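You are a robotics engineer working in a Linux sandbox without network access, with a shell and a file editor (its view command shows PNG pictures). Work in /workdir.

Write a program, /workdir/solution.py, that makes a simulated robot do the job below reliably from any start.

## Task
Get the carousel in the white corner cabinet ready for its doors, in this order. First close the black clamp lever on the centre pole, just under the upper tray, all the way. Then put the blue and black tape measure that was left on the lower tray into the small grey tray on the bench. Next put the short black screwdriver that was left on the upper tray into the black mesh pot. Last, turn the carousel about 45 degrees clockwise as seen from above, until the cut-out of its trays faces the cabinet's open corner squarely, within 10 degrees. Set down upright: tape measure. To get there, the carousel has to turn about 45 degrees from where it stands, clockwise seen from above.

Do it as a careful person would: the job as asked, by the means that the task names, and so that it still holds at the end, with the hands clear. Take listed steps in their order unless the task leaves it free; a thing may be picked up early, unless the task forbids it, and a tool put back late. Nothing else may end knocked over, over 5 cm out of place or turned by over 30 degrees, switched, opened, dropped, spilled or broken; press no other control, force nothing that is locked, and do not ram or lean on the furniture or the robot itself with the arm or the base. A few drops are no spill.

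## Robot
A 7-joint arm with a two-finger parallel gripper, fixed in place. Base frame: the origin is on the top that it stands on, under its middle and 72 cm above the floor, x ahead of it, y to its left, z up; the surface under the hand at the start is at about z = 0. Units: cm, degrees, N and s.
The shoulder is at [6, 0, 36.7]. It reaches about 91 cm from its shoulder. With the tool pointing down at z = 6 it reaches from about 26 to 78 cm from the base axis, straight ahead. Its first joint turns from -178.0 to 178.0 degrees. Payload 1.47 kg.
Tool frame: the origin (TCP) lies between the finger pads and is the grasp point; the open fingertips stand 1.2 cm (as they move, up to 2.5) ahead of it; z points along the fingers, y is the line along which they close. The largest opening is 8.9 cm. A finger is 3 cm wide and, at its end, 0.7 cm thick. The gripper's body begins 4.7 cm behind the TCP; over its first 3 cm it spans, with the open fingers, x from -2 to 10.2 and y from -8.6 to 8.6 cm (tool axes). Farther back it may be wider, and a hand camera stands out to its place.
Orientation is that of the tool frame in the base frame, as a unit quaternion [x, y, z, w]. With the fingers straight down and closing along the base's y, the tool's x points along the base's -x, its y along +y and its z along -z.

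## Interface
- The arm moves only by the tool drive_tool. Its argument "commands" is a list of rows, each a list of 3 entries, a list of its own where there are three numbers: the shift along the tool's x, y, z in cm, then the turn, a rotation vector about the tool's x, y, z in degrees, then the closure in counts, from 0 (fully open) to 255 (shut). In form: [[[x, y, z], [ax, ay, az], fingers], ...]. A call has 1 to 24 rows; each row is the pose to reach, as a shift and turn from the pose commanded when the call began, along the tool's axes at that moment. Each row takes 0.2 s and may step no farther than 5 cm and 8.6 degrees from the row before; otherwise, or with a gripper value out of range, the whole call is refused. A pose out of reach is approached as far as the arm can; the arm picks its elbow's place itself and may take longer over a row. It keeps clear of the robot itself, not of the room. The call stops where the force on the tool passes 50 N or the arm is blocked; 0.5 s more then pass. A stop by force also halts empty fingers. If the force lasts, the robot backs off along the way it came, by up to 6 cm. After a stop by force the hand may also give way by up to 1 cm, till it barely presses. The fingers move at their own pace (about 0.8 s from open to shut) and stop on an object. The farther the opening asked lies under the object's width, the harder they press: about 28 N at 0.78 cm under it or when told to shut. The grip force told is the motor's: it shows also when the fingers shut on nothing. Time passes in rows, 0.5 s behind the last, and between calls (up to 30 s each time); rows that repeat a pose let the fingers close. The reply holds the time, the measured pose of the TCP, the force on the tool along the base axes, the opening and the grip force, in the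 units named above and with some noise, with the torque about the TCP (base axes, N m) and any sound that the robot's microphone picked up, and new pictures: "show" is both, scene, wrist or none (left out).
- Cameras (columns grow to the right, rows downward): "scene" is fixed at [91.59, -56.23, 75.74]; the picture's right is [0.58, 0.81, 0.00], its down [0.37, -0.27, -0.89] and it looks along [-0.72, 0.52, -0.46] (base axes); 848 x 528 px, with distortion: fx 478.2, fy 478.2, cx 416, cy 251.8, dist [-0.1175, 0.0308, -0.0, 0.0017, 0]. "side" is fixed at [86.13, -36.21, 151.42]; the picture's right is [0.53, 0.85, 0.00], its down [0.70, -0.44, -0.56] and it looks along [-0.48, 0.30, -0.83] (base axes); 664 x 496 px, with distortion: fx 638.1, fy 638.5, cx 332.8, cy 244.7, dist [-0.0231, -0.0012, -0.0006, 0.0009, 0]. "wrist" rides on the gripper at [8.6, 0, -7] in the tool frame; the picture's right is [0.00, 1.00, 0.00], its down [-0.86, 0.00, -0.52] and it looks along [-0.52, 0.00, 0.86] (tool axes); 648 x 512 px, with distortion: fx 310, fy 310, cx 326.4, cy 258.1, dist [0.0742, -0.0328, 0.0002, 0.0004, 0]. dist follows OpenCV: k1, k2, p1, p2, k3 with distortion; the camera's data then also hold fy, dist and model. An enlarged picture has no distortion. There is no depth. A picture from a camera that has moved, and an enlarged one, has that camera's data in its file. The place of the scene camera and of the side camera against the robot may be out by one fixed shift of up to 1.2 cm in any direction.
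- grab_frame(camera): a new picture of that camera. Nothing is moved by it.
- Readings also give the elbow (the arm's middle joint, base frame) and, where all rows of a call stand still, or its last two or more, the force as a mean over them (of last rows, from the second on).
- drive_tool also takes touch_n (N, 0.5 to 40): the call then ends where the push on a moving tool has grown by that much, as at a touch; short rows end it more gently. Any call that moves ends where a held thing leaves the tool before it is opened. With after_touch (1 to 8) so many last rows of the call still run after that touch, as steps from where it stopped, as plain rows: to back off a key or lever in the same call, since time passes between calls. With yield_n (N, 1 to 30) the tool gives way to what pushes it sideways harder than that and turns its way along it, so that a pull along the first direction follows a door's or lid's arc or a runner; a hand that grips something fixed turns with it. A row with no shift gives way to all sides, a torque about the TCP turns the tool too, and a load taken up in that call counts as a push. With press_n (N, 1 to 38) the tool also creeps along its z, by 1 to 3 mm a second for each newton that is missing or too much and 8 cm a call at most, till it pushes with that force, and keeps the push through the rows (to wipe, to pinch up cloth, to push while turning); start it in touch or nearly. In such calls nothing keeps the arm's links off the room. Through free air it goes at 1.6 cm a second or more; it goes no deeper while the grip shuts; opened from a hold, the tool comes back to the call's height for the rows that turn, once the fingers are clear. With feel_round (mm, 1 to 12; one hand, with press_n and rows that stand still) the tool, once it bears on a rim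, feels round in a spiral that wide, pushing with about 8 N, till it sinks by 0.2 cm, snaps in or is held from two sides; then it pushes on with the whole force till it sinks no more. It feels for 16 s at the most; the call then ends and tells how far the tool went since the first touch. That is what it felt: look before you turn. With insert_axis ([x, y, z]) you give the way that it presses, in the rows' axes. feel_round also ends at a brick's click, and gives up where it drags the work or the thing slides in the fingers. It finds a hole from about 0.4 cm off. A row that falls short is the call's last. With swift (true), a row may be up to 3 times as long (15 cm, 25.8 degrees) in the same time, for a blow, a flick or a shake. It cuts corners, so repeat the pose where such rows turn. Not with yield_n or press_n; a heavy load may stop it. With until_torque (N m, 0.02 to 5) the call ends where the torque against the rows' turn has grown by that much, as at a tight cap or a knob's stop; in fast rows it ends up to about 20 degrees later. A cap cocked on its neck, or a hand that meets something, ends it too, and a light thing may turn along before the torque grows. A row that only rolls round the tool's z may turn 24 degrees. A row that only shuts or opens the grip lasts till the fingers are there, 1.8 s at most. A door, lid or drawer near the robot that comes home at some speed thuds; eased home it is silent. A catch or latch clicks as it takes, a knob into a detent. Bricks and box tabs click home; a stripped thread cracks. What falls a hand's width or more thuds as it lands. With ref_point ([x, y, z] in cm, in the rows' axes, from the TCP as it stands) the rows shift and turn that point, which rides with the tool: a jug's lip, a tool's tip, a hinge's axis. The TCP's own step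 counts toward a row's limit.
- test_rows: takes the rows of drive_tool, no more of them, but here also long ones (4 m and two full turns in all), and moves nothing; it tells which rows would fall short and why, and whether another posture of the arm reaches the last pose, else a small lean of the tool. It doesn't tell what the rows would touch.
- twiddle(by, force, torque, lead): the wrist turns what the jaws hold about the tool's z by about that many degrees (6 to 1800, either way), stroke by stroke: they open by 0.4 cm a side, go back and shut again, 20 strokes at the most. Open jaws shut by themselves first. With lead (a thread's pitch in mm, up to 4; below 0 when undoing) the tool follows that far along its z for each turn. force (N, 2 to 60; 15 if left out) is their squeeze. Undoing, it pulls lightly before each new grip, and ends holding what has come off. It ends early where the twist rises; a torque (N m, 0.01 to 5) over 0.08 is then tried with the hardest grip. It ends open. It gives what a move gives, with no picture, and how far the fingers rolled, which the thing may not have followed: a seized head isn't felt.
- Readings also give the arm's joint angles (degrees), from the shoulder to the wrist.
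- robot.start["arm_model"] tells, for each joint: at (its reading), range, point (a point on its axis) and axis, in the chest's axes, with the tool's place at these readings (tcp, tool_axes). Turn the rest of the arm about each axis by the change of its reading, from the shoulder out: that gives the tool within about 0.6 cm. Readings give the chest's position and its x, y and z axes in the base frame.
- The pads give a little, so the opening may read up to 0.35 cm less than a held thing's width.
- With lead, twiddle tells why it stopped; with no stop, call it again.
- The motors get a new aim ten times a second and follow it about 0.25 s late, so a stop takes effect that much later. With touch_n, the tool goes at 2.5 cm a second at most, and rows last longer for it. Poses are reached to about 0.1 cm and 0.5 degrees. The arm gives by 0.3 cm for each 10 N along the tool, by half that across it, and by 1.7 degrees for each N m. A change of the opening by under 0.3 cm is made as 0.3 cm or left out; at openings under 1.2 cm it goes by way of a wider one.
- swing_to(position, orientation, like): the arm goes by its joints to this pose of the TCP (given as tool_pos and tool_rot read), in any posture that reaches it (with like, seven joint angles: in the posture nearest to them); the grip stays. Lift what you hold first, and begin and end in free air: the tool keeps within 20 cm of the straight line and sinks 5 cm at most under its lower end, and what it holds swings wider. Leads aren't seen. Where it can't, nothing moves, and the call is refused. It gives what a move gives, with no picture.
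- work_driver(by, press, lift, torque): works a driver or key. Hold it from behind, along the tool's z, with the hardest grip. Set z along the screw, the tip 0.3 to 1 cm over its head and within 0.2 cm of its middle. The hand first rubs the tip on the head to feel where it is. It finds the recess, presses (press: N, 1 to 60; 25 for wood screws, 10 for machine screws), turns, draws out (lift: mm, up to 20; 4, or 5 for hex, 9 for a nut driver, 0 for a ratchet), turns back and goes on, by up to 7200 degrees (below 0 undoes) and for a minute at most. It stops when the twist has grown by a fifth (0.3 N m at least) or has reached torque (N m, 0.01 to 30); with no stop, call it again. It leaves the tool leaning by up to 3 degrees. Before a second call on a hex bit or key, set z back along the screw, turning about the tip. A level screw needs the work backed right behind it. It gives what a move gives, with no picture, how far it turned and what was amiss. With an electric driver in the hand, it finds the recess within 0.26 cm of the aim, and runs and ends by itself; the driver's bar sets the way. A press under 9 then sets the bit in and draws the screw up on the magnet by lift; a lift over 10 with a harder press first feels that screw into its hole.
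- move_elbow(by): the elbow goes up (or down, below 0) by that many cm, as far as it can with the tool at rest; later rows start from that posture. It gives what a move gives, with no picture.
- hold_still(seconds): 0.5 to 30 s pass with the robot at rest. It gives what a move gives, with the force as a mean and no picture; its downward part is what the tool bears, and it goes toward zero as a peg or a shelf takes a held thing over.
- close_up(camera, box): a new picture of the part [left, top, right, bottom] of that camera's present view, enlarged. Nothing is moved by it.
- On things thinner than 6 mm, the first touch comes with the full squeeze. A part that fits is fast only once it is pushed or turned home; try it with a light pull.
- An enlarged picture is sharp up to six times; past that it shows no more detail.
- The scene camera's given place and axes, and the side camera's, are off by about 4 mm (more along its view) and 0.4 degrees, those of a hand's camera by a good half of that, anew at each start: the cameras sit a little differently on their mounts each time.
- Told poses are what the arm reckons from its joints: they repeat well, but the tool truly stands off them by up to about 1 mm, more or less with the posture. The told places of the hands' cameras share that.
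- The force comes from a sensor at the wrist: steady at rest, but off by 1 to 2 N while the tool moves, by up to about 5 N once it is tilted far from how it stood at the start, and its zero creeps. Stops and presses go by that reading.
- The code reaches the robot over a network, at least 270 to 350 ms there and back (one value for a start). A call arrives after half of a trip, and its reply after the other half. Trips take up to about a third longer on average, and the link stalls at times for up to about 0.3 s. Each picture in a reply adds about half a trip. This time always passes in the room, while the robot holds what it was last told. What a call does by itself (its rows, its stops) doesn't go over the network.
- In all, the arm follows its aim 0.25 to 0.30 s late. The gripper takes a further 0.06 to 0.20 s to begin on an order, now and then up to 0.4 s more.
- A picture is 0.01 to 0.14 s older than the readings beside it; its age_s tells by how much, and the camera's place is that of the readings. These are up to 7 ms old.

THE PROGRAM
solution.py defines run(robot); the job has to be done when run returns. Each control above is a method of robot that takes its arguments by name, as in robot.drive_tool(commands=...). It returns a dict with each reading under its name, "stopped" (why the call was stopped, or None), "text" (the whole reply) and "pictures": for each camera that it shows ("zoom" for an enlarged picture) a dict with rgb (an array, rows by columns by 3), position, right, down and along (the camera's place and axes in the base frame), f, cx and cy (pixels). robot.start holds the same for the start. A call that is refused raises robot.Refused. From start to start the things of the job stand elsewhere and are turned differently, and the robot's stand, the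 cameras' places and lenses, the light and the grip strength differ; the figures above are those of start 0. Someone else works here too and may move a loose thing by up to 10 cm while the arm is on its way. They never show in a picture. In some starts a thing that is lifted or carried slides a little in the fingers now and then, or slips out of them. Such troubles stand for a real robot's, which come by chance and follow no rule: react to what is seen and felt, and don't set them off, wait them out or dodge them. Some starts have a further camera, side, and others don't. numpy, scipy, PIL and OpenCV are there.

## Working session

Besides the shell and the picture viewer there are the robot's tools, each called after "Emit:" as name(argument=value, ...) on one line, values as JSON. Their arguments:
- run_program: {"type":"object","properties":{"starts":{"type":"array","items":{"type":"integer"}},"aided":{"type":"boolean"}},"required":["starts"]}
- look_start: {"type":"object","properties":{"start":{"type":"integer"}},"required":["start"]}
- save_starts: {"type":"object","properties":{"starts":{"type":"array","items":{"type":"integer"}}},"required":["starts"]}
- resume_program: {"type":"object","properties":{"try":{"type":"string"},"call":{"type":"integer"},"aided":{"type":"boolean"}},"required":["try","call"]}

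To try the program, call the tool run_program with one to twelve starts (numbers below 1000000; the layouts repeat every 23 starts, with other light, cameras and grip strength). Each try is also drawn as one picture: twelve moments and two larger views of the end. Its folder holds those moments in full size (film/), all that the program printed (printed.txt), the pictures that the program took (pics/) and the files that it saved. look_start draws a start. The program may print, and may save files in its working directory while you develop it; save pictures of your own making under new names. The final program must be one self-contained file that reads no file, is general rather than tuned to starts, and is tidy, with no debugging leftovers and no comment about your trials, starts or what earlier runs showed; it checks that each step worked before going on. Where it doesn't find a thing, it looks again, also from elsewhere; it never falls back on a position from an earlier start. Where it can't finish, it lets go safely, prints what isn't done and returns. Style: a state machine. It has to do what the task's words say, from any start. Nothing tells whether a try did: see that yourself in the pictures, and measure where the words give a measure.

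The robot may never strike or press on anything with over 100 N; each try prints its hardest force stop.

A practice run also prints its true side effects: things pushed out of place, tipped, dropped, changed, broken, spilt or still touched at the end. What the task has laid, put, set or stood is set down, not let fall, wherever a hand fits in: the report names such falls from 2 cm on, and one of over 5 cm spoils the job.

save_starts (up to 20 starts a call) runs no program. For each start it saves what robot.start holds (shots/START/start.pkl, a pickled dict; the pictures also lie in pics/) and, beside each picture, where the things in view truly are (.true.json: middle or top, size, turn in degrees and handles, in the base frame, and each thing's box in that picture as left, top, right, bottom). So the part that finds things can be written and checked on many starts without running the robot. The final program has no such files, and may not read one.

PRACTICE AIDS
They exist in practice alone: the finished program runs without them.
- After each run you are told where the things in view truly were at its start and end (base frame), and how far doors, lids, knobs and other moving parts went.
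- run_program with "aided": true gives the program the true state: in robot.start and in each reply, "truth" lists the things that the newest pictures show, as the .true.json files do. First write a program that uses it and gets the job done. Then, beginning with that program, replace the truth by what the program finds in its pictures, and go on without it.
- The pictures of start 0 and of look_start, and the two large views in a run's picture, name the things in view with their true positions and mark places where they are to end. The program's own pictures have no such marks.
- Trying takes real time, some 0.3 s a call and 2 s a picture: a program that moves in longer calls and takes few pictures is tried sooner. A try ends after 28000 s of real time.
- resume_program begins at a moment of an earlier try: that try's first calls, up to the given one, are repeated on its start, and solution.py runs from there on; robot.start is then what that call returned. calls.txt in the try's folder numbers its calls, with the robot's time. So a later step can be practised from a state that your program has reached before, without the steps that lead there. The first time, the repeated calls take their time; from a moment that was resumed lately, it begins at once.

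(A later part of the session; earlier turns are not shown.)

Emit:
run_program(starts=[123,124,125,126,127,128,129,130,131,132,133,134], aided=true)

```text
start 123: the program ran to its end; ended at 422 s after 252 calls; force stops 0; side effects: none; picture: runs/035_start123/film.png
truly, at the start (base frame, cm): tray clamp lever middle [14.2, 63.0, 30.8], turned to 70.0 degrees (shut 0.0, open 70.0); tape measure middle [10.0, 48.6, 12.7], turned -54.0 degrees; grey fittings tray top [29.3, -37.7, 0.3], turned 42.0 degrees; stubby screwdriver middle [17.9, 40.4, 42.6], turned -3.0 degrees; pen pot middle [20.2, -24.4, 4.9], turned 171.0 degrees; carousel middle [18.9, 71.3, 16.2], turned to 45.0 degrees (shut 0.0, open 360.0)
truly, at the end (base frame, cm): tray clamp lever middle [16.7, 69.5, 31.4], turned to 0.0 degrees (shut 0.0, open 70.0); tape measure middle [31.0, -39.5, 3.7], turned 57.0 degrees; grey fittings tray top [29.3, -37.7, 0.3], turned 42.0 degrees; stubby screwdriver middle [19.2, -25.2, 5.2], turned 48.0 degrees; pen pot middle [20.2, -24.4, 4.9], turned 171.0 degrees; carousel middle [21.0, 72.4, 16.2], turned to -0.2 degrees (shut 0.0, open 360.0); upper left door holder middle [8.1, 51.7, 82.1], turned to 0.3 degrees (shut 0.0, open 19.0); upper right door holder middle [34.2, 51.7, 82.1], turned to 0.3 degrees (shut 0.0, open 19.0)
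truly, parts that move: tray clamp lever turns from 0 (shut) to 70 (open) degrees: 70 at the start, 0 to 70 on the way, 0 at the end; carousel turns from 0 (shut) to 360 (open) degrees: 45 at the start, -0.2 to 45 on the way, -0.2 at the end; upper left door holder turns from 0 (shut) to 19 (open) degrees: 18 at the start, 0.2 to 18 on the way, 0.3 at the end; upper right door holder turns from 0 (shut) to 19 (open) degrees: 18 at the start, 0.3 to 18 on the way, 0.3 at the end; upper carousel tray slides from 0 (shut) to 120 (open) mm: -70 at the start, -70 to -70 on the way, -70 at the end; screwdriver reverse button slides from 0 (shut) to 3 (open) mm: -0 at the start, -0 to -0 on the way, -0 at the end; lower left door holder turns from 0 (shut) to 19 (open) degrees: 18 at the start, 0.2 to 18 on the way, 0.3 at the end; screwdriver forward button slides from 0 (shut) to 3 (open) mm: -0 at the start, -0 to -0 on the way, -0 at the end
  setback: the driver is not where it was
  setback: the held thing left the fingers
The job is done.

start 124: the program ran to its end; ended at 358 s after 200 calls; force stops 0; side effects: none; picture: runs/035_start124/film.png
truly, at the start (base frame, cm): tray clamp lever middle [14.2, 63.0, 30.8], turned to 70.0 degrees (shut 0.0, open 70.0); tape measure middle [18.1, 43.2, 12.7], turned 91.0 degrees; grey fittings tray top [32.7, -24.7, 0.3], turned -141.0 degrees; stubby screwdriver middle [21.1, 42.6, 42.6], turned -146.0 degrees; pen pot middle [13.6, -19.2, 4.9], turned 131.0 degrees; carousel middle [18.9, 71.3, 16.2], turned to 45.0 degrees (shut 0.0, open 360.0)
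truly, at the end (base frame, cm): tray clamp lever middle [16.7, 69.5, 31.4], turned to 0.0 degrees (shut 0.0, open 70.0); tape measure middle [32.8, -24.7, 3.7], turned 24.0 degrees; grey fittings tray top [32.7, -24.7, 0.3], turned -141.0 degrees; stubby screwdriver middle [12.9, -20.1, 5.2], turned 50.0 degrees; pen pot middle [13.6, -19.2, 4.9], turned 131.0 degrees; carousel middle [21.0, 72.4, 16.2], turned to 0.0 degrees (shut 0.0, open 360.0); upper left door holder middle [8.2, 51.7, 82.1], turned to 0.1 degrees (shut 0.0, open 19.0); upper right door holder middle [34.3, 51.7, 82.1], turned to 0.1 degrees (shut 0.0, open 19.0)
truly, parts that move: tray clamp lever turns from 0 (shut) to 70 (open) degrees: 70 at the start, 0 to 70 on the way, 0 at the end; carousel turns from 0 (shut) to 360 (open) degrees: 45 at the start, 0 to 45 on the way, 0 at the end; upper left door holder turns from 0 (shut) to 19 (open) degrees: 18 at the start, 0.1 to 18 on the way, 0.1 at the end; upper right door holder turns from 0 (shut) to 19 (open) degrees: 18 at the start, 0.1 to 18 on the way, 0.1 at the end; upper carousel tray slides from 0 (shut) to 120 (open) mm: -70 at the start, -70 to -70 on the way, -70 at the end; screwdriver reverse button slides from 0 (shut) to 3 (open) mm: -0 at the start, -0 to -0 on the way, -0 at the end; lower left door holder turns from 0 (shut) to 19 (open) degrees: 18 at the start, 0.1 to 18 on the way, 0.1 at the end; screwdriver forward button slides from 0 (shut) to 3 (open) mm: -0 at the start, -0 to -0 on the way, -0 at the end
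The job is done.

start 125: the program ran to its end; ended at 379 s after 205 calls; force stops 0; side effects: none; picture: runs/035_start125/film.png
truly, at the start (base frame, cm): tray clamp lever middle [21.2, 55.9, 30.8], turned to 70.0 degrees (shut 0.0, open 70.0); tape measure middle [23.0, 40.6, 12.7], turned 14.0 degrees; grey fittings tray top [33.1, -28.1, 0.3], turned -40.0 degrees; stubby screwdriver middle [30.0, 46.2, 42.6], turned -24.0 degrees; pen pot middle [14.9, -23.2, 4.9], turned 19.0 degrees; carousel middle [25.9, 64.3, 16.2], turned to 45.0 degrees (shut 0.0, open 360.0); upper left door holder middle [31.2, 41.2, 82.1], turned to 18.0 degrees (shut 0.0, open 19.0)
truly, at the end (base frame, cm): tray clamp lever middle [23.8, 62.5, 31.4], turned to 0.0 degrees (shut 0.0, open 70.0); tape measure middle [33.1, -28.2, 3.7], turned 50.0 degrees; grey fittings tray top [33.1, -28.1, 0.3], turned -40.0 degrees; stubby screwdriver middle [15.9, -23.4, 4.8], turned 163.0 degrees; pen pot middle [14.9, -23.2, 4.9], turned 19.0 degrees; carousel middle [28.0, 65.3, 16.2], turned to 0.1 degrees (shut 0.0, open 360.0); upper right door holder middle [41.4, 44.7, 82.1], turned to 0.2 degrees (shut 0.0, open 19.0); upper left door holder middle [15.2, 44.6, 82.1], turned to 0.2 degrees (shut 0.0, open 19.0)
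truly, parts that move: tray clamp lever turns from 0 (shut) to 70 (open) degrees: 70 at the start, 0 to 70 on the way, 0 at the end; carousel turns from 0 (shut) to 360 (open) degrees: 45 at the start, 0.1 to 45 on the way, 0.1 at the end; upper left door holder turns from 0 (shut) to 19 (open) degrees: 18 at the start, 0.2 to 18 on the way, 0.2 at the end; upper right door holder turns from 0 (shut) to 19 (open) degrees: 18 at the start, 0.2 to 18 on the way, 0.2 at the end; upper carousel tray slides from 0 (shut) to 120 (open) mm: -70 at the start, -70 to -70 on the way, -70 at the end; screwdriver reverse button slides from 0 (shut) to 3 (open) mm: -0 at the start, -0 to -0 on the way, -0 at the end; screwdriver forward button slides from 0 (shut) to 3 (open) mm: -0 at the start, -0 to -0 on the way, -0 at the end; screwdriver bit holder turns from 0 (shut) to 360 (open) degrees: 0 at the start, 0 to 0 on the way, 0 at the end
The job is done.

start 126: the program ran to its end; ended at 421 s after 236 calls; force stops 0; side effects: none; picture: runs/035_start126/film.png
truly, at the start (base frame, cm): tray clamp lever middle [17.7, 59.4, 30.8], turned to 70.0 degrees (shut 0.0, open 70.0); tape measure middle [17.3, 33.2, 12.7], turned 45.0 degrees; grey fittings tray top [40.8, -35.8, 0.3], turned 50.0 degrees; stubby screwdriver middle [14.5, 38.5, 42.6], turned 16.0 degrees; pen pot middle [17.9, -24.0, 4.9], turned -93.0 degrees; carousel middle [22.4, 67.8, 16.2], turned to 45.0 degrees (shut 0.0, open 360.0); upper left door holder middle [27.7, 44.7, 82.1], turned to 18.0 degrees (shut 0.0, open 19.0)
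truly, at the end (base frame, cm): tray clamp lever middle [20.2, 66.0, 31.4], turned to 0.0 degrees (shut 0.0, open 70.0); tape measure middle [43.0, -37.1, 3.7], turned -131.0 degrees; grey fittings tray top [40.8, -35.8, 0.3], turned 50.0 degrees; stubby screwdriver middle [17.3, -24.0, 5.1], turned -7.0 degrees; pen pot middle [17.8, -23.9, 4.9], turned -93.0 degrees; carousel middle [24.5, 68.9, 16.2], turned to 0.0 degrees (shut 0.0, open 360.0); upper right door holder middle [37.8, 48.2, 82.1], turned to 0.0 degrees (shut 0.0, open 19.0); upper left door holder middle [11.7, 48.2, 82.1], turned to 0.0 degrees (shut 0.0, open 19.0)
truly, parts that move: tray clamp lever turns from 0 (shut) to 70 (open) degrees: 70 at the start, 0 to 70 on the way, 0 at the end; carousel turns from 0 (shut) to 360 (open) degrees: 45 at the start, 0 to 45 on the way, 0 at the end; upper left door holder turns from 0 (shut) to 19 (open) degrees: 18 at the start, 0 to 18 on the way, 0 at the end; upper right door holder turns from 0 (shut) to 19 (open) degrees: 18 at the start, 0 to 18 on the way, 0 at the end; upper carousel tray slides from 0 (shut) to 120 (open) mm: -70 at the start, -70 to -70 on the way, -70 at the end; screwdriver reverse button slides from 0 (shut) to 3 (open) mm: -0 at the start, -0 to -0 on the way, -0 at the end; screwdriver forward button slides from 0 (shut) to 3 (open) mm: -0 at the start, -0 to -0 on the way, -0 at the end; screwdriver bit holder turns from 0 (shut) to 360 (open) degrees: 0 at the start, 0 to 0 on the way, 0 at the end
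  setback: the held thing left the fingers
    inhand [-2.72  0.06  1.52] !!! slid
  setback: the tape has slid between the fingers
  setback: the held thing left the fingers
The job is done.

start 127: the program ran to its end; ended at 321 s after 184 calls; force stops 0; side effects: none; picture: runs/035_start127/film.png
truly, at the start (base frame, cm): tray clamp lever middle [14.2, 63.0, 30.8], turned to 70.0 degrees (shut 0.0, open 70.0); tape measure middle [14.1, 56.3, 12.7], turned 178.0 degrees; grey fittings tray top [28.8, -38.2, 0.3], turned 69.0 degrees; stubby screwdriver middle [6.4, 42.9, 42.6], turned 167.0 degrees; pen pot middle [14.6, -21.1, 4.9], turned -68.0 degrees; carousel middle [18.9, 71.3, 16.2], turned to 45.0 degrees (shut 0.0, open 360.0)
truly, at the end (base frame, cm): tray clamp lever middle [16.7, 69.5, 31.4], turned to 0.0 degrees (shut 0.0, open 70.0); tape measure middle [28.5, -38.3, 3.7], turned -140.0 degrees; grey fittings tray top [28.9, -38.2, 0.3], turned 69.0 degrees; stubby screwdriver middle [13.6, -21.4, 5.2], turned 4.0 degrees; pen pot middle [14.6, -21.1, 4.9], turned -68.0 degrees; carousel middle [21.0, 72.4, 16.2], turned to 0.1 degrees (shut 0.0, open 360.0); upper right door holder middle [34.3, 51.7, 82.1], turned to 0.2 degrees (shut 0.0, open 19.0); upper left door holder middle [8.2, 51.7, 82.1], turned to 0.2 degrees (shut 0.0, open 19.0)
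truly, parts that move: tray clamp lever turns from 0 (shut) to 70 (open) degrees: 70 at the start, -0 to 70 on the way, 0 at the end; carousel turns from 0 (shut) to 360 (open) degrees: 45 at the start, 0.1 to 45 on the way, 0.1 at the end; upper left door holder turns from 0 (shut) to 19 (open) degrees: 18 at the start, 0.2 to 18 on the way, 0.2 at the end; upper carousel tray slides from 0 (shut) to 120 (open) mm: -70 at the start, -70 to -70 on the way, -70 at the end; screwdriver reverse button slides from 0 (shut) to 3 (open) mm: -0 at the start, -0 to -0 on the way, -0 at the end; screwdriver forward button slides from 0 (shut) to 3 (open) mm: -0 at the start, -0 to -0 on the way, -0 at the end; lower left door holder turns from 0 (shut) to 19 (open) degrees: 18 at the start, 0.2 to 18 on the way, 0.2 at the end; screwdriver bit holder turns from 0 (shut) to 360 (open) degrees: 0 at the start, 0 to 0 on the way, 0 at the end
    inhand [-0.79 -0.1   1.12] !!! slid
The job is done.

start 128: the program ran to its end; ended at 328 s after 178 calls; force stops 0; side effects: none; picture: runs/035_start128/film.png
truly, at the start (base frame, cm): tray clamp lever middle [10.6, 66.5, 30.8], turned to 70.0 degrees (shut 0.0, open 70.0); tape measure middle [10.7, 41.8, 12.7], turned -12.0 degrees; grey fittings tray top [26.0, -32.9, 0.3], turned 98.0 degrees; stubby screwdriver middle [7.6, 47.7, 42.6], turned 141.0 degrees; pen pot middle [10.5, -20.1, 4.9], turned 115.0 degrees; carousel middle [15.3, 74.9, 16.2], turned to 45.0 degrees (shut 0.0, open 360.0); upper left door holder middle [20.6, 51.8, 82.1], turned to 18.0 degrees (shut 0.0, open 19.0)
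truly, at the end (base frame, cm): tray clamp lever middle [13.2, 73.1, 31.4], turned to 0.0 degrees (shut 0.0, open 70.0); tape measure middle [26.2, -32.9, 3.7], turned -172.0 degrees; grey fittings tray top [26.0, -32.9, 0.3], turned 98.0 degrees; stubby screwdriver middle [10.7, -20.3, 3.9], turned -174.0 degrees; pen pot middle [10.7, -20.0, 4.9], turned 115.0 degrees; carousel middle [17.4, 75.9, 16.2], turned to -0.0 degrees (shut 0.0, open 360.0); upper right door holder middle [30.7, 55.2, 82.1], turned to -0.0 degrees (shut 0.0, open 19.0); upper left door holder middle [4.6, 55.2, 82.1], turned to -0.0 degrees (shut 0.0, open 19.0)
truly, parts that move: tray clamp lever turns from 0 (shut) to 70 (open) degrees: 70 at the start, 0 to 70 on the way, 0 at the end; carousel turns from 0 (shut) to 360 (open) degrees: 45 at the start, -0 to 45 on the way, -0 at the end; upper left door holder turns from 0 (shut) to 19 (open) degrees: 18 at the start, -0 to 18 on the way, -0 at the end; upper right door holder turns from 0 (shut) to 19 (open) degrees: 18 at the start, -0 to 18 on the way, -0 at the end; upper carousel tray slides from 0 (shut) to 120 (open) mm: -70 at the start, -70 to -70 on the way, -70 at the end; lower left door holder turns from 0 (shut) to 19 (open) degrees: 18 at the start, -0 to 18 on the way, -0 at the end; screwdriver bit holder turns from 0 (shut) to 360 (open) degrees: 0 at the start, 0 to 0 on the way, 0 at the end; lower right door holder turns from 0 (shut) to 19 (open) degrees: 18 at the start, 18 to 18 on the way, 18 at the end
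The job is done.

start 129: the program ran to its end; ended at 457 s after 240 calls; force stops 0; side effects: none; picture: runs/035_start129/film.png
truly, at the start (base frame, cm): tray clamp lever middle [54.6, 39.5, 30.8], turned to 70.0 degrees (shut 0.0, open 70.0); tape measure middle [40.8, 25.3, 12.7], turned 117.0 degrees; grey fittings tray top [4.3, -44.1, 0.3], turned 27.0 degrees; stubby screwdriver middle [43.0, 33.0, 42.6], turned -170.0 degrees; pen pot middle [4.7, -22.3, 4.9], turned -160.0 degrees; carousel middle [63.8, 42.1, 16.2], turned to 45.0 degrees (shut 0.0, open 360.0); upper left door holder middle [51.2, 22.0, 82.1], turned to 18.0 degrees (shut 0.0, open 19.0)
truly, at the end (base frame, cm): tray clamp lever middle [61.0, 42.3, 31.4], turned to 0.0 degrees (shut 0.0, open 70.0); tape measure middle [5.7, -46.2, 3.7], turned 28.0 degrees; grey fittings tray top [4.3, -44.1, 0.3], turned 27.0 degrees; stubby screwdriver middle [3.6, -22.6, 5.2], turned 11.0 degrees; pen pot middle [4.7, -22.3, 4.9], turned -160.0 degrees; carousel middle [66.1, 41.3, 16.2], turned to -0.1 degrees (shut 0.0, open 360.0); upper left door holder middle [42.3, 35.8, 82.1], turned to 0.1 degrees (shut 0.0, open 19.0); upper right door holder middle [60.8, 17.3, 82.1], turned to 0.1 degrees (shut 0.0, open 19.0)
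truly, parts that move: tray clamp lever turns from 0 (shut) to 70 (open) degrees: 70 at the start, 0 to 70 on the way, 0 at the end; carousel turns from 0 (shut) to 360 (open) degrees: 45 at the start, -0.1 to 45 on the way, -0.1 at the end; upper left door holder turns from 0 (shut) to 19 (open) degrees: 18 at the start, 0.1 to 18 on the way, 0.1 at the end; upper right door holder turns from 0 (shut) to 19 (open) degrees: 18 at the start, 0.1 to 18 on the way, 0.1 at the end; upper carousel tray slides from 0 (shut) to 120 (open) mm: -70 at the start, -70 to -70 on the way, -70 at the end; screwdriver reverse button slides from 0 (shut) to 3 (open) mm: -0 at the start, -0 to -0 on the way, -0 at the end; screwdriver forward button slides from 0 (shut) to 3 (open) mm: -0 at the start, -0 to -0 on the way, -0 at the end; lower left door holder turns from 0 (shut) to 19 (open) degrees: 18 at the start, 0.1 to 18 on the way, 0.1 at the end
    inhand [-0.31 -0.04  0.78] !!! slid
  setback: the driver is not where it was
  setback: the held thing left the fingers
The job is done.

start 130: the program ran to its end; ended at 314 s after 177 calls; force stops 0; side effects: none; picture: runs/035_start130/film.png
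truly, at the start (base frame, cm): tray clamp lever middle [14.2, 63.0, 30.8], turned to 70.0 degrees (shut 0.0, open 70.0); tape measure middle [23.6, 39.9, 12.7], turned 72.0 degrees; grey fittings tray top [33.4, -38.9, 0.3], turned -83.0 degrees; stubby screwdriver middle [20.0, 34.4, 42.6], turned -153.0 degrees; pen pot middle [16.9, -19.9, 4.9], turned 60.0 degrees; carousel middle [18.8, 71.3, 16.2], turned to 45.0 degrees (shut 0.0, open 360.0); upper left door holder middle [24.1, 48.3, 82.1], turned to 18.0 degrees (shut 0.0, open 19.0)
truly, at the end (base frame, cm): tray clamp lever middle [16.7, 69.5, 31.4], turned to 0.0 degrees (shut 0.0, open 70.0); tape measure middle [33.4, -38.9, 3.7], turned -112.0 degrees; grey fittings tray top [33.4, -38.9, 0.3], turned -83.0 degrees; stubby screwdriver middle [16.5, -20.1, 5.1], turned 34.0 degrees; pen pot middle [16.8, -19.9, 4.9], turned 60.0 degrees; carousel middle [21.0, 72.4, 16.2], turned to 0.1 degrees (shut 0.0, open 360.0); upper right door holder middle [34.3, 51.7, 82.1], turned to 0.2 degrees (shut 0.0, open 19.0); upper left door holder middle [8.2, 51.7, 82.1], turned to 0.2 degrees (shut 0.0, open 19.0)
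truly, parts that move: tray clamp lever turns from 0 (shut) to 70 (open) degrees: 70 at the start, 0 to 70 on the way, 0 at the end; carousel turns from 0 (shut) to 360 (open) degrees: 45 at the start, 0.1 to 45.1 on the way, 0.1 at the end; upper left door holder turns from 0 (shut) to 19 (open) degrees: 18 at the start, 0.2 to 18 on the way, 0.2 at the end; upper right door holder turns from 0 (shut) to 19 (open) degrees: 18 at the start, 0.2 to 18 on the way, 0.2 at the end; upper carousel tray slides from 0 (shut) to 120 (open) mm: -70 at the start, -70 to -70 on the way, -70 at the end; screwdriver reverse button slides from 0 (shut) to 3 (open) mm: -0 at the start, -0 to -0 on the way, -0 at the end; lower left door holder turns from 0 (shut) to 19 (open) degrees: 18 at the start, 0.2 to 18 on the way, 0.2 at the end; lower right door holder turns from 0 (shut) to 19 (open) degrees: 18 at the start, 18 to 18 on the way, 18 at the end
The job is done.

start 131: the program ran to its end; ended at 432 s after 227 calls; force stops 0; side effects: none; picture: runs/035_start131/film.png
truly, at the start (base frame, cm): tray clamp lever middle [21.3, 55.9, 30.8], turned to 70.0 degrees (shut 0.0, open 70.0); tape measure middle [16.1, 45.2, 12.7], turned 116.0 degrees; grey fittings tray top [41.1, -32.6, 0.3], turned -129.0 degrees; stubby screwdriver middle [16.0, 35.4, 42.6], turned 155.0 degrees; pen pot middle [22.2, -15.1, 4.9], turned -83.0 degrees; carousel middle [25.9, 64.3, 16.2], turned to 45.0 degrees (shut 0.0, open 360.0); upper left door holder middle [31.2, 41.2, 82.1], turned to 18.0 degrees (shut 0.0, open 19.0)
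truly, at the end (base frame, cm): tray clamp lever middle [23.8, 62.5, 31.4], turned to 0.0 degrees (shut 0.0, open 70.0); tape measure middle [42.2, -31.4, 3.7], turned -54.0 degrees; grey fittings tray top [41.1, -32.6, 0.3], turned -129.0 degrees; stubby screwdriver middle [23.1, -14.3, 4.9], turned -137.0 degrees; pen pot middle [22.3, -15.1, 4.9], turned -83.0 degrees; carousel middle [28.1, 65.3, 16.2], turned to 0.1 degrees (shut 0.0, open 360.0); upper left door holder middle [15.3, 44.6, 82.1], turned to 0.2 degrees (shut 0.0, open 19.0); upper right door holder middle [41.4, 44.7, 82.1], turned to 0.2 degrees (shut 0.0, open 19.0)
truly, parts that move: tray clamp lever turns from 0 (shut) to 70 (open) degrees: 70 at the start, -0 to 70 on the way, 0 at the end; carousel turns from 0 (shut) to 360 (open) degrees: 45 at the start, 0.1 to 48 on the way, 0.1 at the end; upper left door holder turns from 0 (shut) to 19 (open) degrees: 18 at the start, 0.2 to 18 on the way, 0.2 at the end; upper carousel tray slides from 0 (shut) to 120 (open) mm: -70 at the start, -70 to -70 on the way, -70 at the end; screwdriver reverse button slides from 0 (shut) to 3 (open) mm: -0 at the start, -0 to -0 on the way, -0 at the end; screwdriver forward button slides from 0 (shut) to 3 (open) mm: -0 at the start, -0 to -0 on the way, -0 at the end; screwdriver bit holder turns from 0 (shut) to 360 (open) degrees: 0 at the start, 0 to 0 on the way, 0 at the end; lower left door holder turns from 0 (shut) to 19 (open) degrees: 18 at the start, 0.2 to 18 on the way, 0.2 at the end
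  setback: the held thing left the fingers
  setback: the tape is not where it was
The job is done.

start 132: the program ran to its end; ended at 330 s after 189 calls; force stops 0; side effects: none; picture: runs/035_start132/film.png
truly, at the start (base frame, cm): tray clamp lever middle [21.2, 55.9, 30.8], turned to 70.0 degrees (shut 0.0, open 70.0); tape measure middle [18.3, 42.6, 12.7], turned 90.0 degrees; grey fittings tray top [40.8, -38.2, 0.3], turned -93.0 degrees; stubby screwdriver middle [32.1, 40.2, 42.6], turned -35.0 degrees; pen pot middle [18.7, -30.3, 4.9], turned 86.0 degrees; carousel middle [25.9, 64.3, 16.2], turned to 45.0 degrees (shut 0.0, open 360.0); upper left door holder middle [31.2, 41.2, 82.1], turned to 18.0 degrees (shut 0.0, open 19.0)
truly, at the end (base frame, cm): tray clamp lever middle [23.8, 62.5, 31.4], turned to 0.0 degrees (shut 0.0, open 70.0); tape measure middle [41.4, -38.2, 3.7], turned 12.0 degrees; stubby screwdriver middle [18.1, -30.6, 5.2], turned 26.0 degrees; pen pot middle [18.6, -30.3, 4.9], turned 86.0 degrees; carousel middle [28.0, 65.3, 16.2], turned to 0.1 degrees (shut 0.0, open 360.0); upper right door holder middle [41.4, 44.7, 82.1], turned to 0.2 degrees (shut 0.0, open 19.0)
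truly, parts that move: tray clamp lever turns from 0 (shut) to 70 (open) degrees: 70 at the start, 0 to 70 on the way, 0 at the end; carousel turns from 0 (shut) to 360 (open) degrees: 45 at the start, 0.1 to 45 on the way, 0.1 at the end; upper left door holder turns from 0 (shut) to 19 (open) degrees: 18 at the start, 0.2 to 18 on the way, 0.2 at the end; upper right door holder turns from 0 (shut) to 19 (open) degrees: 18 at the start, 0.2 to 18 on the way, 0.2 at the end; screwdriver reverse button slides from 0 (shut) to 3 (open) mm: -0 at the start, -0 to -0 on the way, -0 at the end; screwdriver forward button slides from 0 (shut) to 3 (open) mm: -0 at the start, -0 to -0 on the way, -0 at the end; screwdriver bit holder turns from 0 (shut) to 360 (open) degrees: 0 at the start, 0 to 0 on the way, 0 at the end; lower left door holder turns from 0 (shut) to 19 (open) degrees: 18 at the start, 0.2 to 18 on the way, 0.2 at the end
  setback: the driver is not where it was
The job is done.

start 133: the program ran to its end; ended at 330 s after 180 calls; force stops 0; side effects: none; picture: runs/035_start133/film.png
truly, at the start (base frame, cm): tray clamp lever middle [54.6, 34.5, 30.8], turned to 70.0 degrees (shut 0.0, open 70.0); tape measure middle [41.7, 16.1, 12.7], turned 3.0 degrees; grey fittings tray top [0.3, -45.6, 0.3], turned 66.0 degrees; stubby screwdriver middle [35.0, 23.8, 42.6], turned 125.0 degrees; pen pot middle [2.6, -31.1, 4.9], turned 5.0 degrees; carousel middle [63.8, 37.1, 16.2], turned to 45.0 degrees (shut 0.0, open 360.0); upper left door holder middle [51.2, 17.0, 82.1], turned to 18.0 degrees (shut 0.0, open 19.0)
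truly, at the end (base frame, cm): tray clamp lever middle [61.0, 37.3, 31.4], turned to 0.0 degrees (shut 0.0, open 70.0); tape measure middle [1.0, -44.1, 3.7], turned -39.0 degrees; grey fittings tray top [0.3, -45.6, 0.3], turned 66.0 degrees; stubby screwdriver middle [2.3, -30.2, 5.2], turned -94.0 degrees; pen pot middle [2.6, -31.1, 4.9], turned 5.0 degrees; carousel middle [66.0, 36.3, 16.2], turned to 0.1 degrees (shut 0.0, open 360.0); upper left door holder middle [42.3, 30.7, 82.1], turned to 0.2 degrees (shut 0.0, open 19.0)
truly, parts that move: tray clamp lever turns from 0 (shut) to 70 (open) degrees: 70 at the start, 0 to 70 on the way, 0 at the end; carousel turns from 0 (shut) to 360 (open) degrees: 45 at the start, 0.1 to 45 on the way, 0.1 at the end; upper left door holder turns from 0 (shut) to 19 (open) degrees: 18 at the start, 0.2 to 18 on the way, 0.2 at the end; upper carousel tray slides from 0 (shut) to 120 (open) mm: -70 at the start, -70 to -70 on the way, -70 at the end; screwdriver reverse button slides from 0 (shut) to 3 (open) mm: -0 at the start, -0 to -0 on the way, -0 at the end; lower left door holder turns from 0 (shut) to 19 (open) degrees: 18 at the start, 0.2 to 18 on the way, 0.2 at the end; lower right door holder turns from 0 (shut) to 19 (open) degrees: 18 at the start, 18 to 18 on the way, 18 at the end; screwdriver bit holder turns from 0 (shut) to 360 (open) degrees: 0 at the start, 0 to 0 on the way, 0 at the end
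The job is done.

start 134: the program ran to its end; ended at 393 s after 220 calls; force stops 0; side effects: none; picture: runs/035_start134/film.png
truly, at the start (base frame, cm): tray clamp lever middle [14.2, 63.0, 30.8], turned to 70.0 degrees (shut 0.0, open 70.0); tape measure middle [20.4, 38.0, 12.7], turned -66.0 degrees; grey fittings tray top [26.0, -34.1, 0.3], turned -46.0 degrees; stubby screwdriver middle [20.0, 51.1, 42.6], turned 125.0 degrees; pen pot middle [19.8, -15.7, 4.9], turned 112.0 degrees; carousel middle [18.8, 71.3, 16.2], turned to 45.0 degrees (shut 0.0, open 360.0); upper left door holder middle [24.1, 48.3, 82.1], turned to 18.0 degrees (shut 0.0, open 19.0)
truly, at the end (base frame, cm): tray clamp lever middle [16.7, 69.5, 31.4], turned to 0.0 degrees (shut 0.0, open 70.0); tape measure middle [26.2, -34.0, 3.7], turned 57.0 degrees; grey fittings tray top [26.0, -34.1, 0.3], turned -46.0 degrees; stubby screwdriver middle [19.2, -15.5, 5.2], turned 17.0 degrees; pen pot middle [19.7, -15.7, 4.9], turned 112.0 degrees; carousel middle [21.0, 72.4, 16.2], turned to 0.1 degrees (shut 0.0, open 360.0); upper right door holder middle [34.3, 51.7, 82.1], turned to 0.1 degrees (shut 0.0, open 19.0); upper left door holder middle [8.2, 51.7, 82.1], turned to 0.1 degrees (shut 0.0, open 19.0)
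truly, parts that move: tray clamp lever turns from 0 (shut) to 70 (open) degrees: 70 at the start, 0 to 70 on the way, 0 at the end; carousel turns from 0 (shut) to 360 (open) degrees: 45 at the start, 0.1 to 45 on the way, 0.1 at the end; upper left door holder turns from 0 (shut) to 19 (open) degrees: 18 at the start, 0.1 to 18 on the way, 0.1 at the end; upper right door holder turns from 0 (shut) to 19 (open) degrees: 18 at the start, 0.1 to 18 on the way, 0.1 at the end; upper carousel tray slides from 0 (shut) to 120 (open) mm: -70 at the start, -70 to -70 on the way, -70 at the end; screwdriver reverse button slides from 0 (shut) to 3 (open) mm: -0 at the start, -0 to -0 on the way, -0 at the end; screwdriver forward button slides from 0 (shut) to 3 (open) mm: -0 at the start, -0 to -0 on the way, -0 at the end; lower left door holder turns from 0 (shut) to 19 (open) degrees: 18 at the start, 0.1 to 18 on the way, 0.1 at the end
  setback: the fingers did not close on the driver as expected
The job is done.
```

```bash
cd /workdir/runs && grep -c put_back 035_*/full.txt | tr '\n' ' '; echo; grep -H "changed \[" 035_*/full.txt; for d in 035_start123 035_start129 035_start132; do grep -A14 "turn: turn_carousel" $d/full.txt | grep drive | cut -c1-120; done; echo; grep -B12 -A6 "did not close" 035_start134/full.txt | cut -c1-150; echo; grep -v swing 035_start126/full.txt | sed -n '/^tape: pick/,/^driver: pick/p' | cut -c1-130
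```

```text
035_start123/full.txt:0 035_start124/full.txt:0 035_start125/full.txt:0 035_start126/full.txt:0 035_start127/full.txt:0 035_start128/full.txt:0 035_start129/full.txt:0 035_start130/full.txt:0 035_start131/full.txt:1 035_start132/full.txt:0 035_start133/full.txt:0 035_start134/full.txt:0 
035_start126/full.txt:    changed [ 3.2  0.  -1.5 -0.  -0.  -0. ]
035_start131/full.txt:    changed [ 2.5  0.  -2.2 -0.  -3.   0. ]
  #238 drive 385.6 1 [24.83, 29.93, 61.81] F [1.4, -0.3, -1.3] w 4.04 0.0  
  #240 drive 393.0 5 [28.72, 40.14, 45.74] F [0.5, -0.2, 0.0] w 4.04 0.0  
  #241 drive 394.4 1 [28.71, 40.14, 45.74] F [1.0, -0.3, -0.4] w 1.24 0.0  
  #242 drive 400.3 24 [16.61, 39.62, 45.85] F [0.7, 0.0, -0.5] w 1.24 0.1  
  #243 drive 403.8 13 [10.59, 41.28, 45.77] F [-1.8, 1.6, -0.6] w 1.32 1.3  
  #244 drive 409.4 24 [6.74, 43.05, 45.74] F [0.9, -0.3, -0.9] w 1.24 0.1  
  #245 drive 411.3 5 [5.97, 43.38, 45.77] F [1.1, -0.7, -0.8] w 1.24 0.1  
  #246 drive 412.7 1 [5.98, 43.38, 45.78] F [1.2, -0.2, -0.3] w 4.04 0.1  
  #247 drive 414.5 5 [6.49, 41.55, 51.51] F [0.8, -0.3, -0.3] w 4.04 0.1  
  #221 drive 405.1 1 [39.58, 8.43, 62.24] F [-0.4, 0.4, -0.3] w 4.03 0.1  
  #228 drive 427.2 7 [48.75, 12.91, 45.69] F [-0.1, 0.2, 0.1] w 4.03 0.1  
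  #229 drive 428.8 1 [48.88, 12.94, 45.71] F [-0.1, 0.1, 0.1] w 1.31 0.1  
  #230 drive 434.8 24 [39.83, 20.93, 45.75] F [0.0, 0.3, 0.0] w 1.31 0.0  
  #231 drive 438.4 13 [36.56, 26.55, 45.77] F [0.8, 3.6, -0.3] w 1.4 1.7  
  #232 drive 444.1 24 [35.05, 30.51, 45.7] F [-0.6, 1.4, 0.4] w 1.37 0.6  
  #233 drive 446.0 5 [34.88, 31.42, 45.81] F [-0.2, -0.1, 0.2] w 1.31 0.1  
  #234 drive 447.5 1 [34.88, 31.4, 45.8] F [-0.3, -0.1, 0.1] w 4.03 0.1  
  #175 drive 295.5 1 [29.22, 21.32, 61.12] F [0.0, -0.6, 0.2] w 4.0 0.0  
  #177 drive 301.4 5 [35.86, 32.81, 45.84] F [-0.1, -0.6, 0.1] w 4.0 0.0  
  #178 drive 302.9 1 [35.86, 32.8, 45.85] F [-0.1, -0.4, 0.4] w 1.32 0.1  
  #179 drive 308.7 24 [23.85, 32.31, 45.7] F [-0.1, -0.4, 0.0] w 1.32 0.1  
  #180 drive 312.3 13 [17.68, 33.87, 45.8] F [-2.8, 0.4, -0.1] w 1.36 1.0  
  #181 drive 317.9 24 [13.86, 35.71, 45.74] F [-1.0, 0.2, 0.0] w 1.36 0.2  
  #182 drive 319.8 5 [13.1, 36.07, 45.84] F [-0.3, -0.6, 0.0] w 1.32 0.0  
  #183 drive 321.2 1 [13.09, 36.07, 45.84] F [-0.3, -0.4, 0.0] w 4.05 0.1  
  #184 drive 323.0 5 [13.72, 34.28, 51.43] F [-0.3, -0.2, 0.2] w 4.0 0.0  

    study True
    cab [21.28 69.36] yaw -89.96 turn 43.50 mount [ 0.08 -0.05 -0.02 -0.13  0.21 -0.02] true [21.2, 69.3] 43.6
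    spot driver [19.7 51.3 42.2] 123 score 0.82 err [0.16 0.09 0.  ] yaw -0.0 tilt 0
    grasp w 3.5 twist 0 flat False lean 32 cam 1.0 staged False 1.5s
  #111 drive 193.2 1 [29.56, 30.8, 63.38] F [3.5, 0.2, -1.9] w 6.48 0.0  
  #112 swing 195.8 [4, -15, 26, 101, 48, 96, -114] dev 0.2 [28.23, 37.37, 56.93] 6.48 [2.6, 0.4, -1.2]  
  #113 swing 197.5 [26, -12, 24, 106, 36, 77, -78] dev 0.3 [24.2, 44.33, 51.08] 6.48 [2.4, 0.2, -0.8]  
    spot driver [19.5 51.2 42.2] 122 score 0.87 err [0.04 0.03 0.  ] yaw -0.8 tilt 0
  #115 drive 202.7 9 [21.73, 47.79, 44.22] F [2.4, 0.3, -0.7] w 6.48 0.1  
  #116 drive 204.6 1 [21.74, 47.79, 44.23] F [2.4, 0.4, -0.9] w 0.0 20.6  
  #117 drive 206.4 1 [21.73, 47.79, 44.22] F [2.3, 0.3, -0.8] w 6.44 0.1  
  #118 drive 208.7 7 [24.06, 44.23, 51.08] F [2.6, 0.2, -1.1] w 6.44 0.1  
  setback: the fingers did not close on the driver as expected
driver: pick
  #119 swing 210.8 [24, -13, 17, 96, 40, 91, -119] dev 3.6 [26.05, 40.11, 58.64] 6.44 [2.4, 0.2, -1.2]  
  #120 swing 212.8 [21, -14, 11, 87, 44, 104, -161] dev 3.3 [26.49, 34.77, 65.69] 6.44 [2.7, 0.3, -1.5]  
  #121 drive 214.2 1 [26.49, 34.79, 65.68] F [2.8, 0.3, -1.5] w 8.84 0.1  
    study True
    cab [21.28 69.37] yaw -89.96 turn 43.50 mount [ 0.08 -0.06 -0.02 -0.13  0.21 -0.01] true [21.2, 69.3] 43.6

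tape: pick
    study True
    cab [24.76 65.77] yaw -90.06 turn 43.00 mount [-0.22 -0.16 -0.07  0.16  0.11 -0.1 ] true [24.7, 65.8] 43.4
    spot tape [16.4 33.5 12.8] 42 score 0.90 err [0.07 0.05 0.05] yaw -0.7 tilt 1
    grasp w 3.2 twist 0.0 flat False lean 68 cam 1.0 staged False 4.6s
  #45 drive 80.8 1 [35.43, 21.41, 25.4] F [-0.3, 0.3, -0.7] w 6.2 0.0  
    spot tape [16.3 33.5 12.8] 43 score 0.64 err [0.01 0.11 0.05] yaw 0.1 tilt 1
  #53 drive 101.6 9 [16.97, 34.14, 14.78] F [0.3, 0.5, -0.8] w 6.2 0.0  
  #54 drive 103.3 1 [16.98, 34.14, 14.8] F [0.3, 0.5, -0.9] w 3.2 28.3  
  #55 drive 105.1 5 [16.92, 34.06, 17.96] F [0.2, 0.3, -3.6] w 3.2 27.1  
tape: check_lifted
    changed None
tape: place
  setback: the held thing left the fingers
tape: recover
tape: pick
  #63 drive 121.9 1 [35.39, 21.44, 25.45] F [-0.3, 0.1, -0.6] w 8.88 0.0  
    study True
    cab [24.76 65.77] yaw -90.06 turn 43.00 mount [-0.23 -0.16 -0.07  0.16  0.1  -0.1 ] true [24.7, 65.8] 43.3
    spot tape [ 9.8 35.5 12.8] 46 score 0.87 err [-0.05  0.05  0.05] yaw -1.1 tilt 1
    grasp w 3.2 twist -11.0 flat True lean 60 cam 1.0 staged False 2.7s
  #66 drive 128.9 1 [35.39, 21.44, 25.45] F [-0.3, 0.1, -0.9] w 7.08 0.0  
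    spot tape [ 9.8 35.5 12.8] 47 score 0.70 err [-0.05  0.05  0.05] yaw -0.3 tilt 1
  #72 drive 141.9 8 [10.39, 35.88, 13.75] F [0.3, 0.3, -0.8] w 7.08 0.0  
  #73 drive 144.8 1 [10.33, 35.88, 13.8] F [0.7, 1.0, -0.8] w 3.2 26.9  
  #74 drive 146.9 6 [10.37, 35.93, 16.96] F [0.0, 0.2, -3.4] w 3.2 27.8  
tape: check_lifted
    changed None
tape: place
  #102 drive 183.0 7 [35.21, -45.18, 16.7] F [-0.2, -0.5, -2.8] w 3.2 27.8  
    spot bin [ 40.8 -35.9   0. ] 50 score 0.96 err [-0.01 -0.08  0.  ] yaw -0.2 tilt None
    inhand [-2.72  0.06  1.52] !!! slid
    changed [ 3.2  0.  -1.5 -0.  -0.  -0. ]
  setback: the tape has slid between the fingers
tape: place
  #109 drive 191.8 6 [38.83, -41.39, 18.68] F [-0.2, -0.4, -3.0] w 3.2 27.8  
    spot bin [ 40.8 -35.8   0. ] 50 score 0.97 err [-0.01 -0.02  0.  ] yaw -0.2 tilt None
    inhand [ 0.51 -0.02  0.22] 
    changed None
  #112 drive 195.3 7 [42.38, -38.01, 17.27] F [-0.5, -0.4, -3.1] w 3.2 27.9  
  #113 drive 196.5 2 [42.36, -37.75, 17.19] F [-0.7, -0.6, -2.8] w 3.2 27.8  
  #114 drive 200.6 16 [42.38, -37.77, 9.75] F [-0.5, -0.5, -2.9] w 3.2 27.6  
  #115 drive 203.8 18 [42.36, -37.77, 8.24] F [-0.5, -0.5, -3.1] w 3.2 28.0 stopped in row 12: the force on the tool changed by as
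  #116 drive 205.1 1 [42.38, -37.77, 8.28] F [-0.3, -0.7, -0.4] w 4.55 0.1  
  #117 drive 208.4 12 [42.42, -37.71, 17.23] F [-0.3, -0.8, 0.0] w 4.55 0.0  
tape: check_placed
  #119 drive 213.3 1 [41.64, -41.19, 22.28] F [0.1, 0.1, -0.3] w 8.88 0.1  
    in bin True
    spot tape [ 42.7 -37.    3.4] -131 score 0.75 err [-0.28  0.07 -0.35] yaw 0.5 tilt 0
driver: pick
```

```bash
cd /workdir && ls src && cat src/[a-h]*.py > solution.py && python3 -m py_compile solution.py && wc -l solution.py && awk 'length>120' solution.py | wc -l && grep -n "open(\|pickle\|truth\|dbg\|imwrite\|TODO" solution.py
```

```text
a_geom.py
b_shapes.py
c_plan.py
d_vision.py
e_motion.py
f_work.py
g_eyes.py
h_job.py
1972 solution.py
0
```

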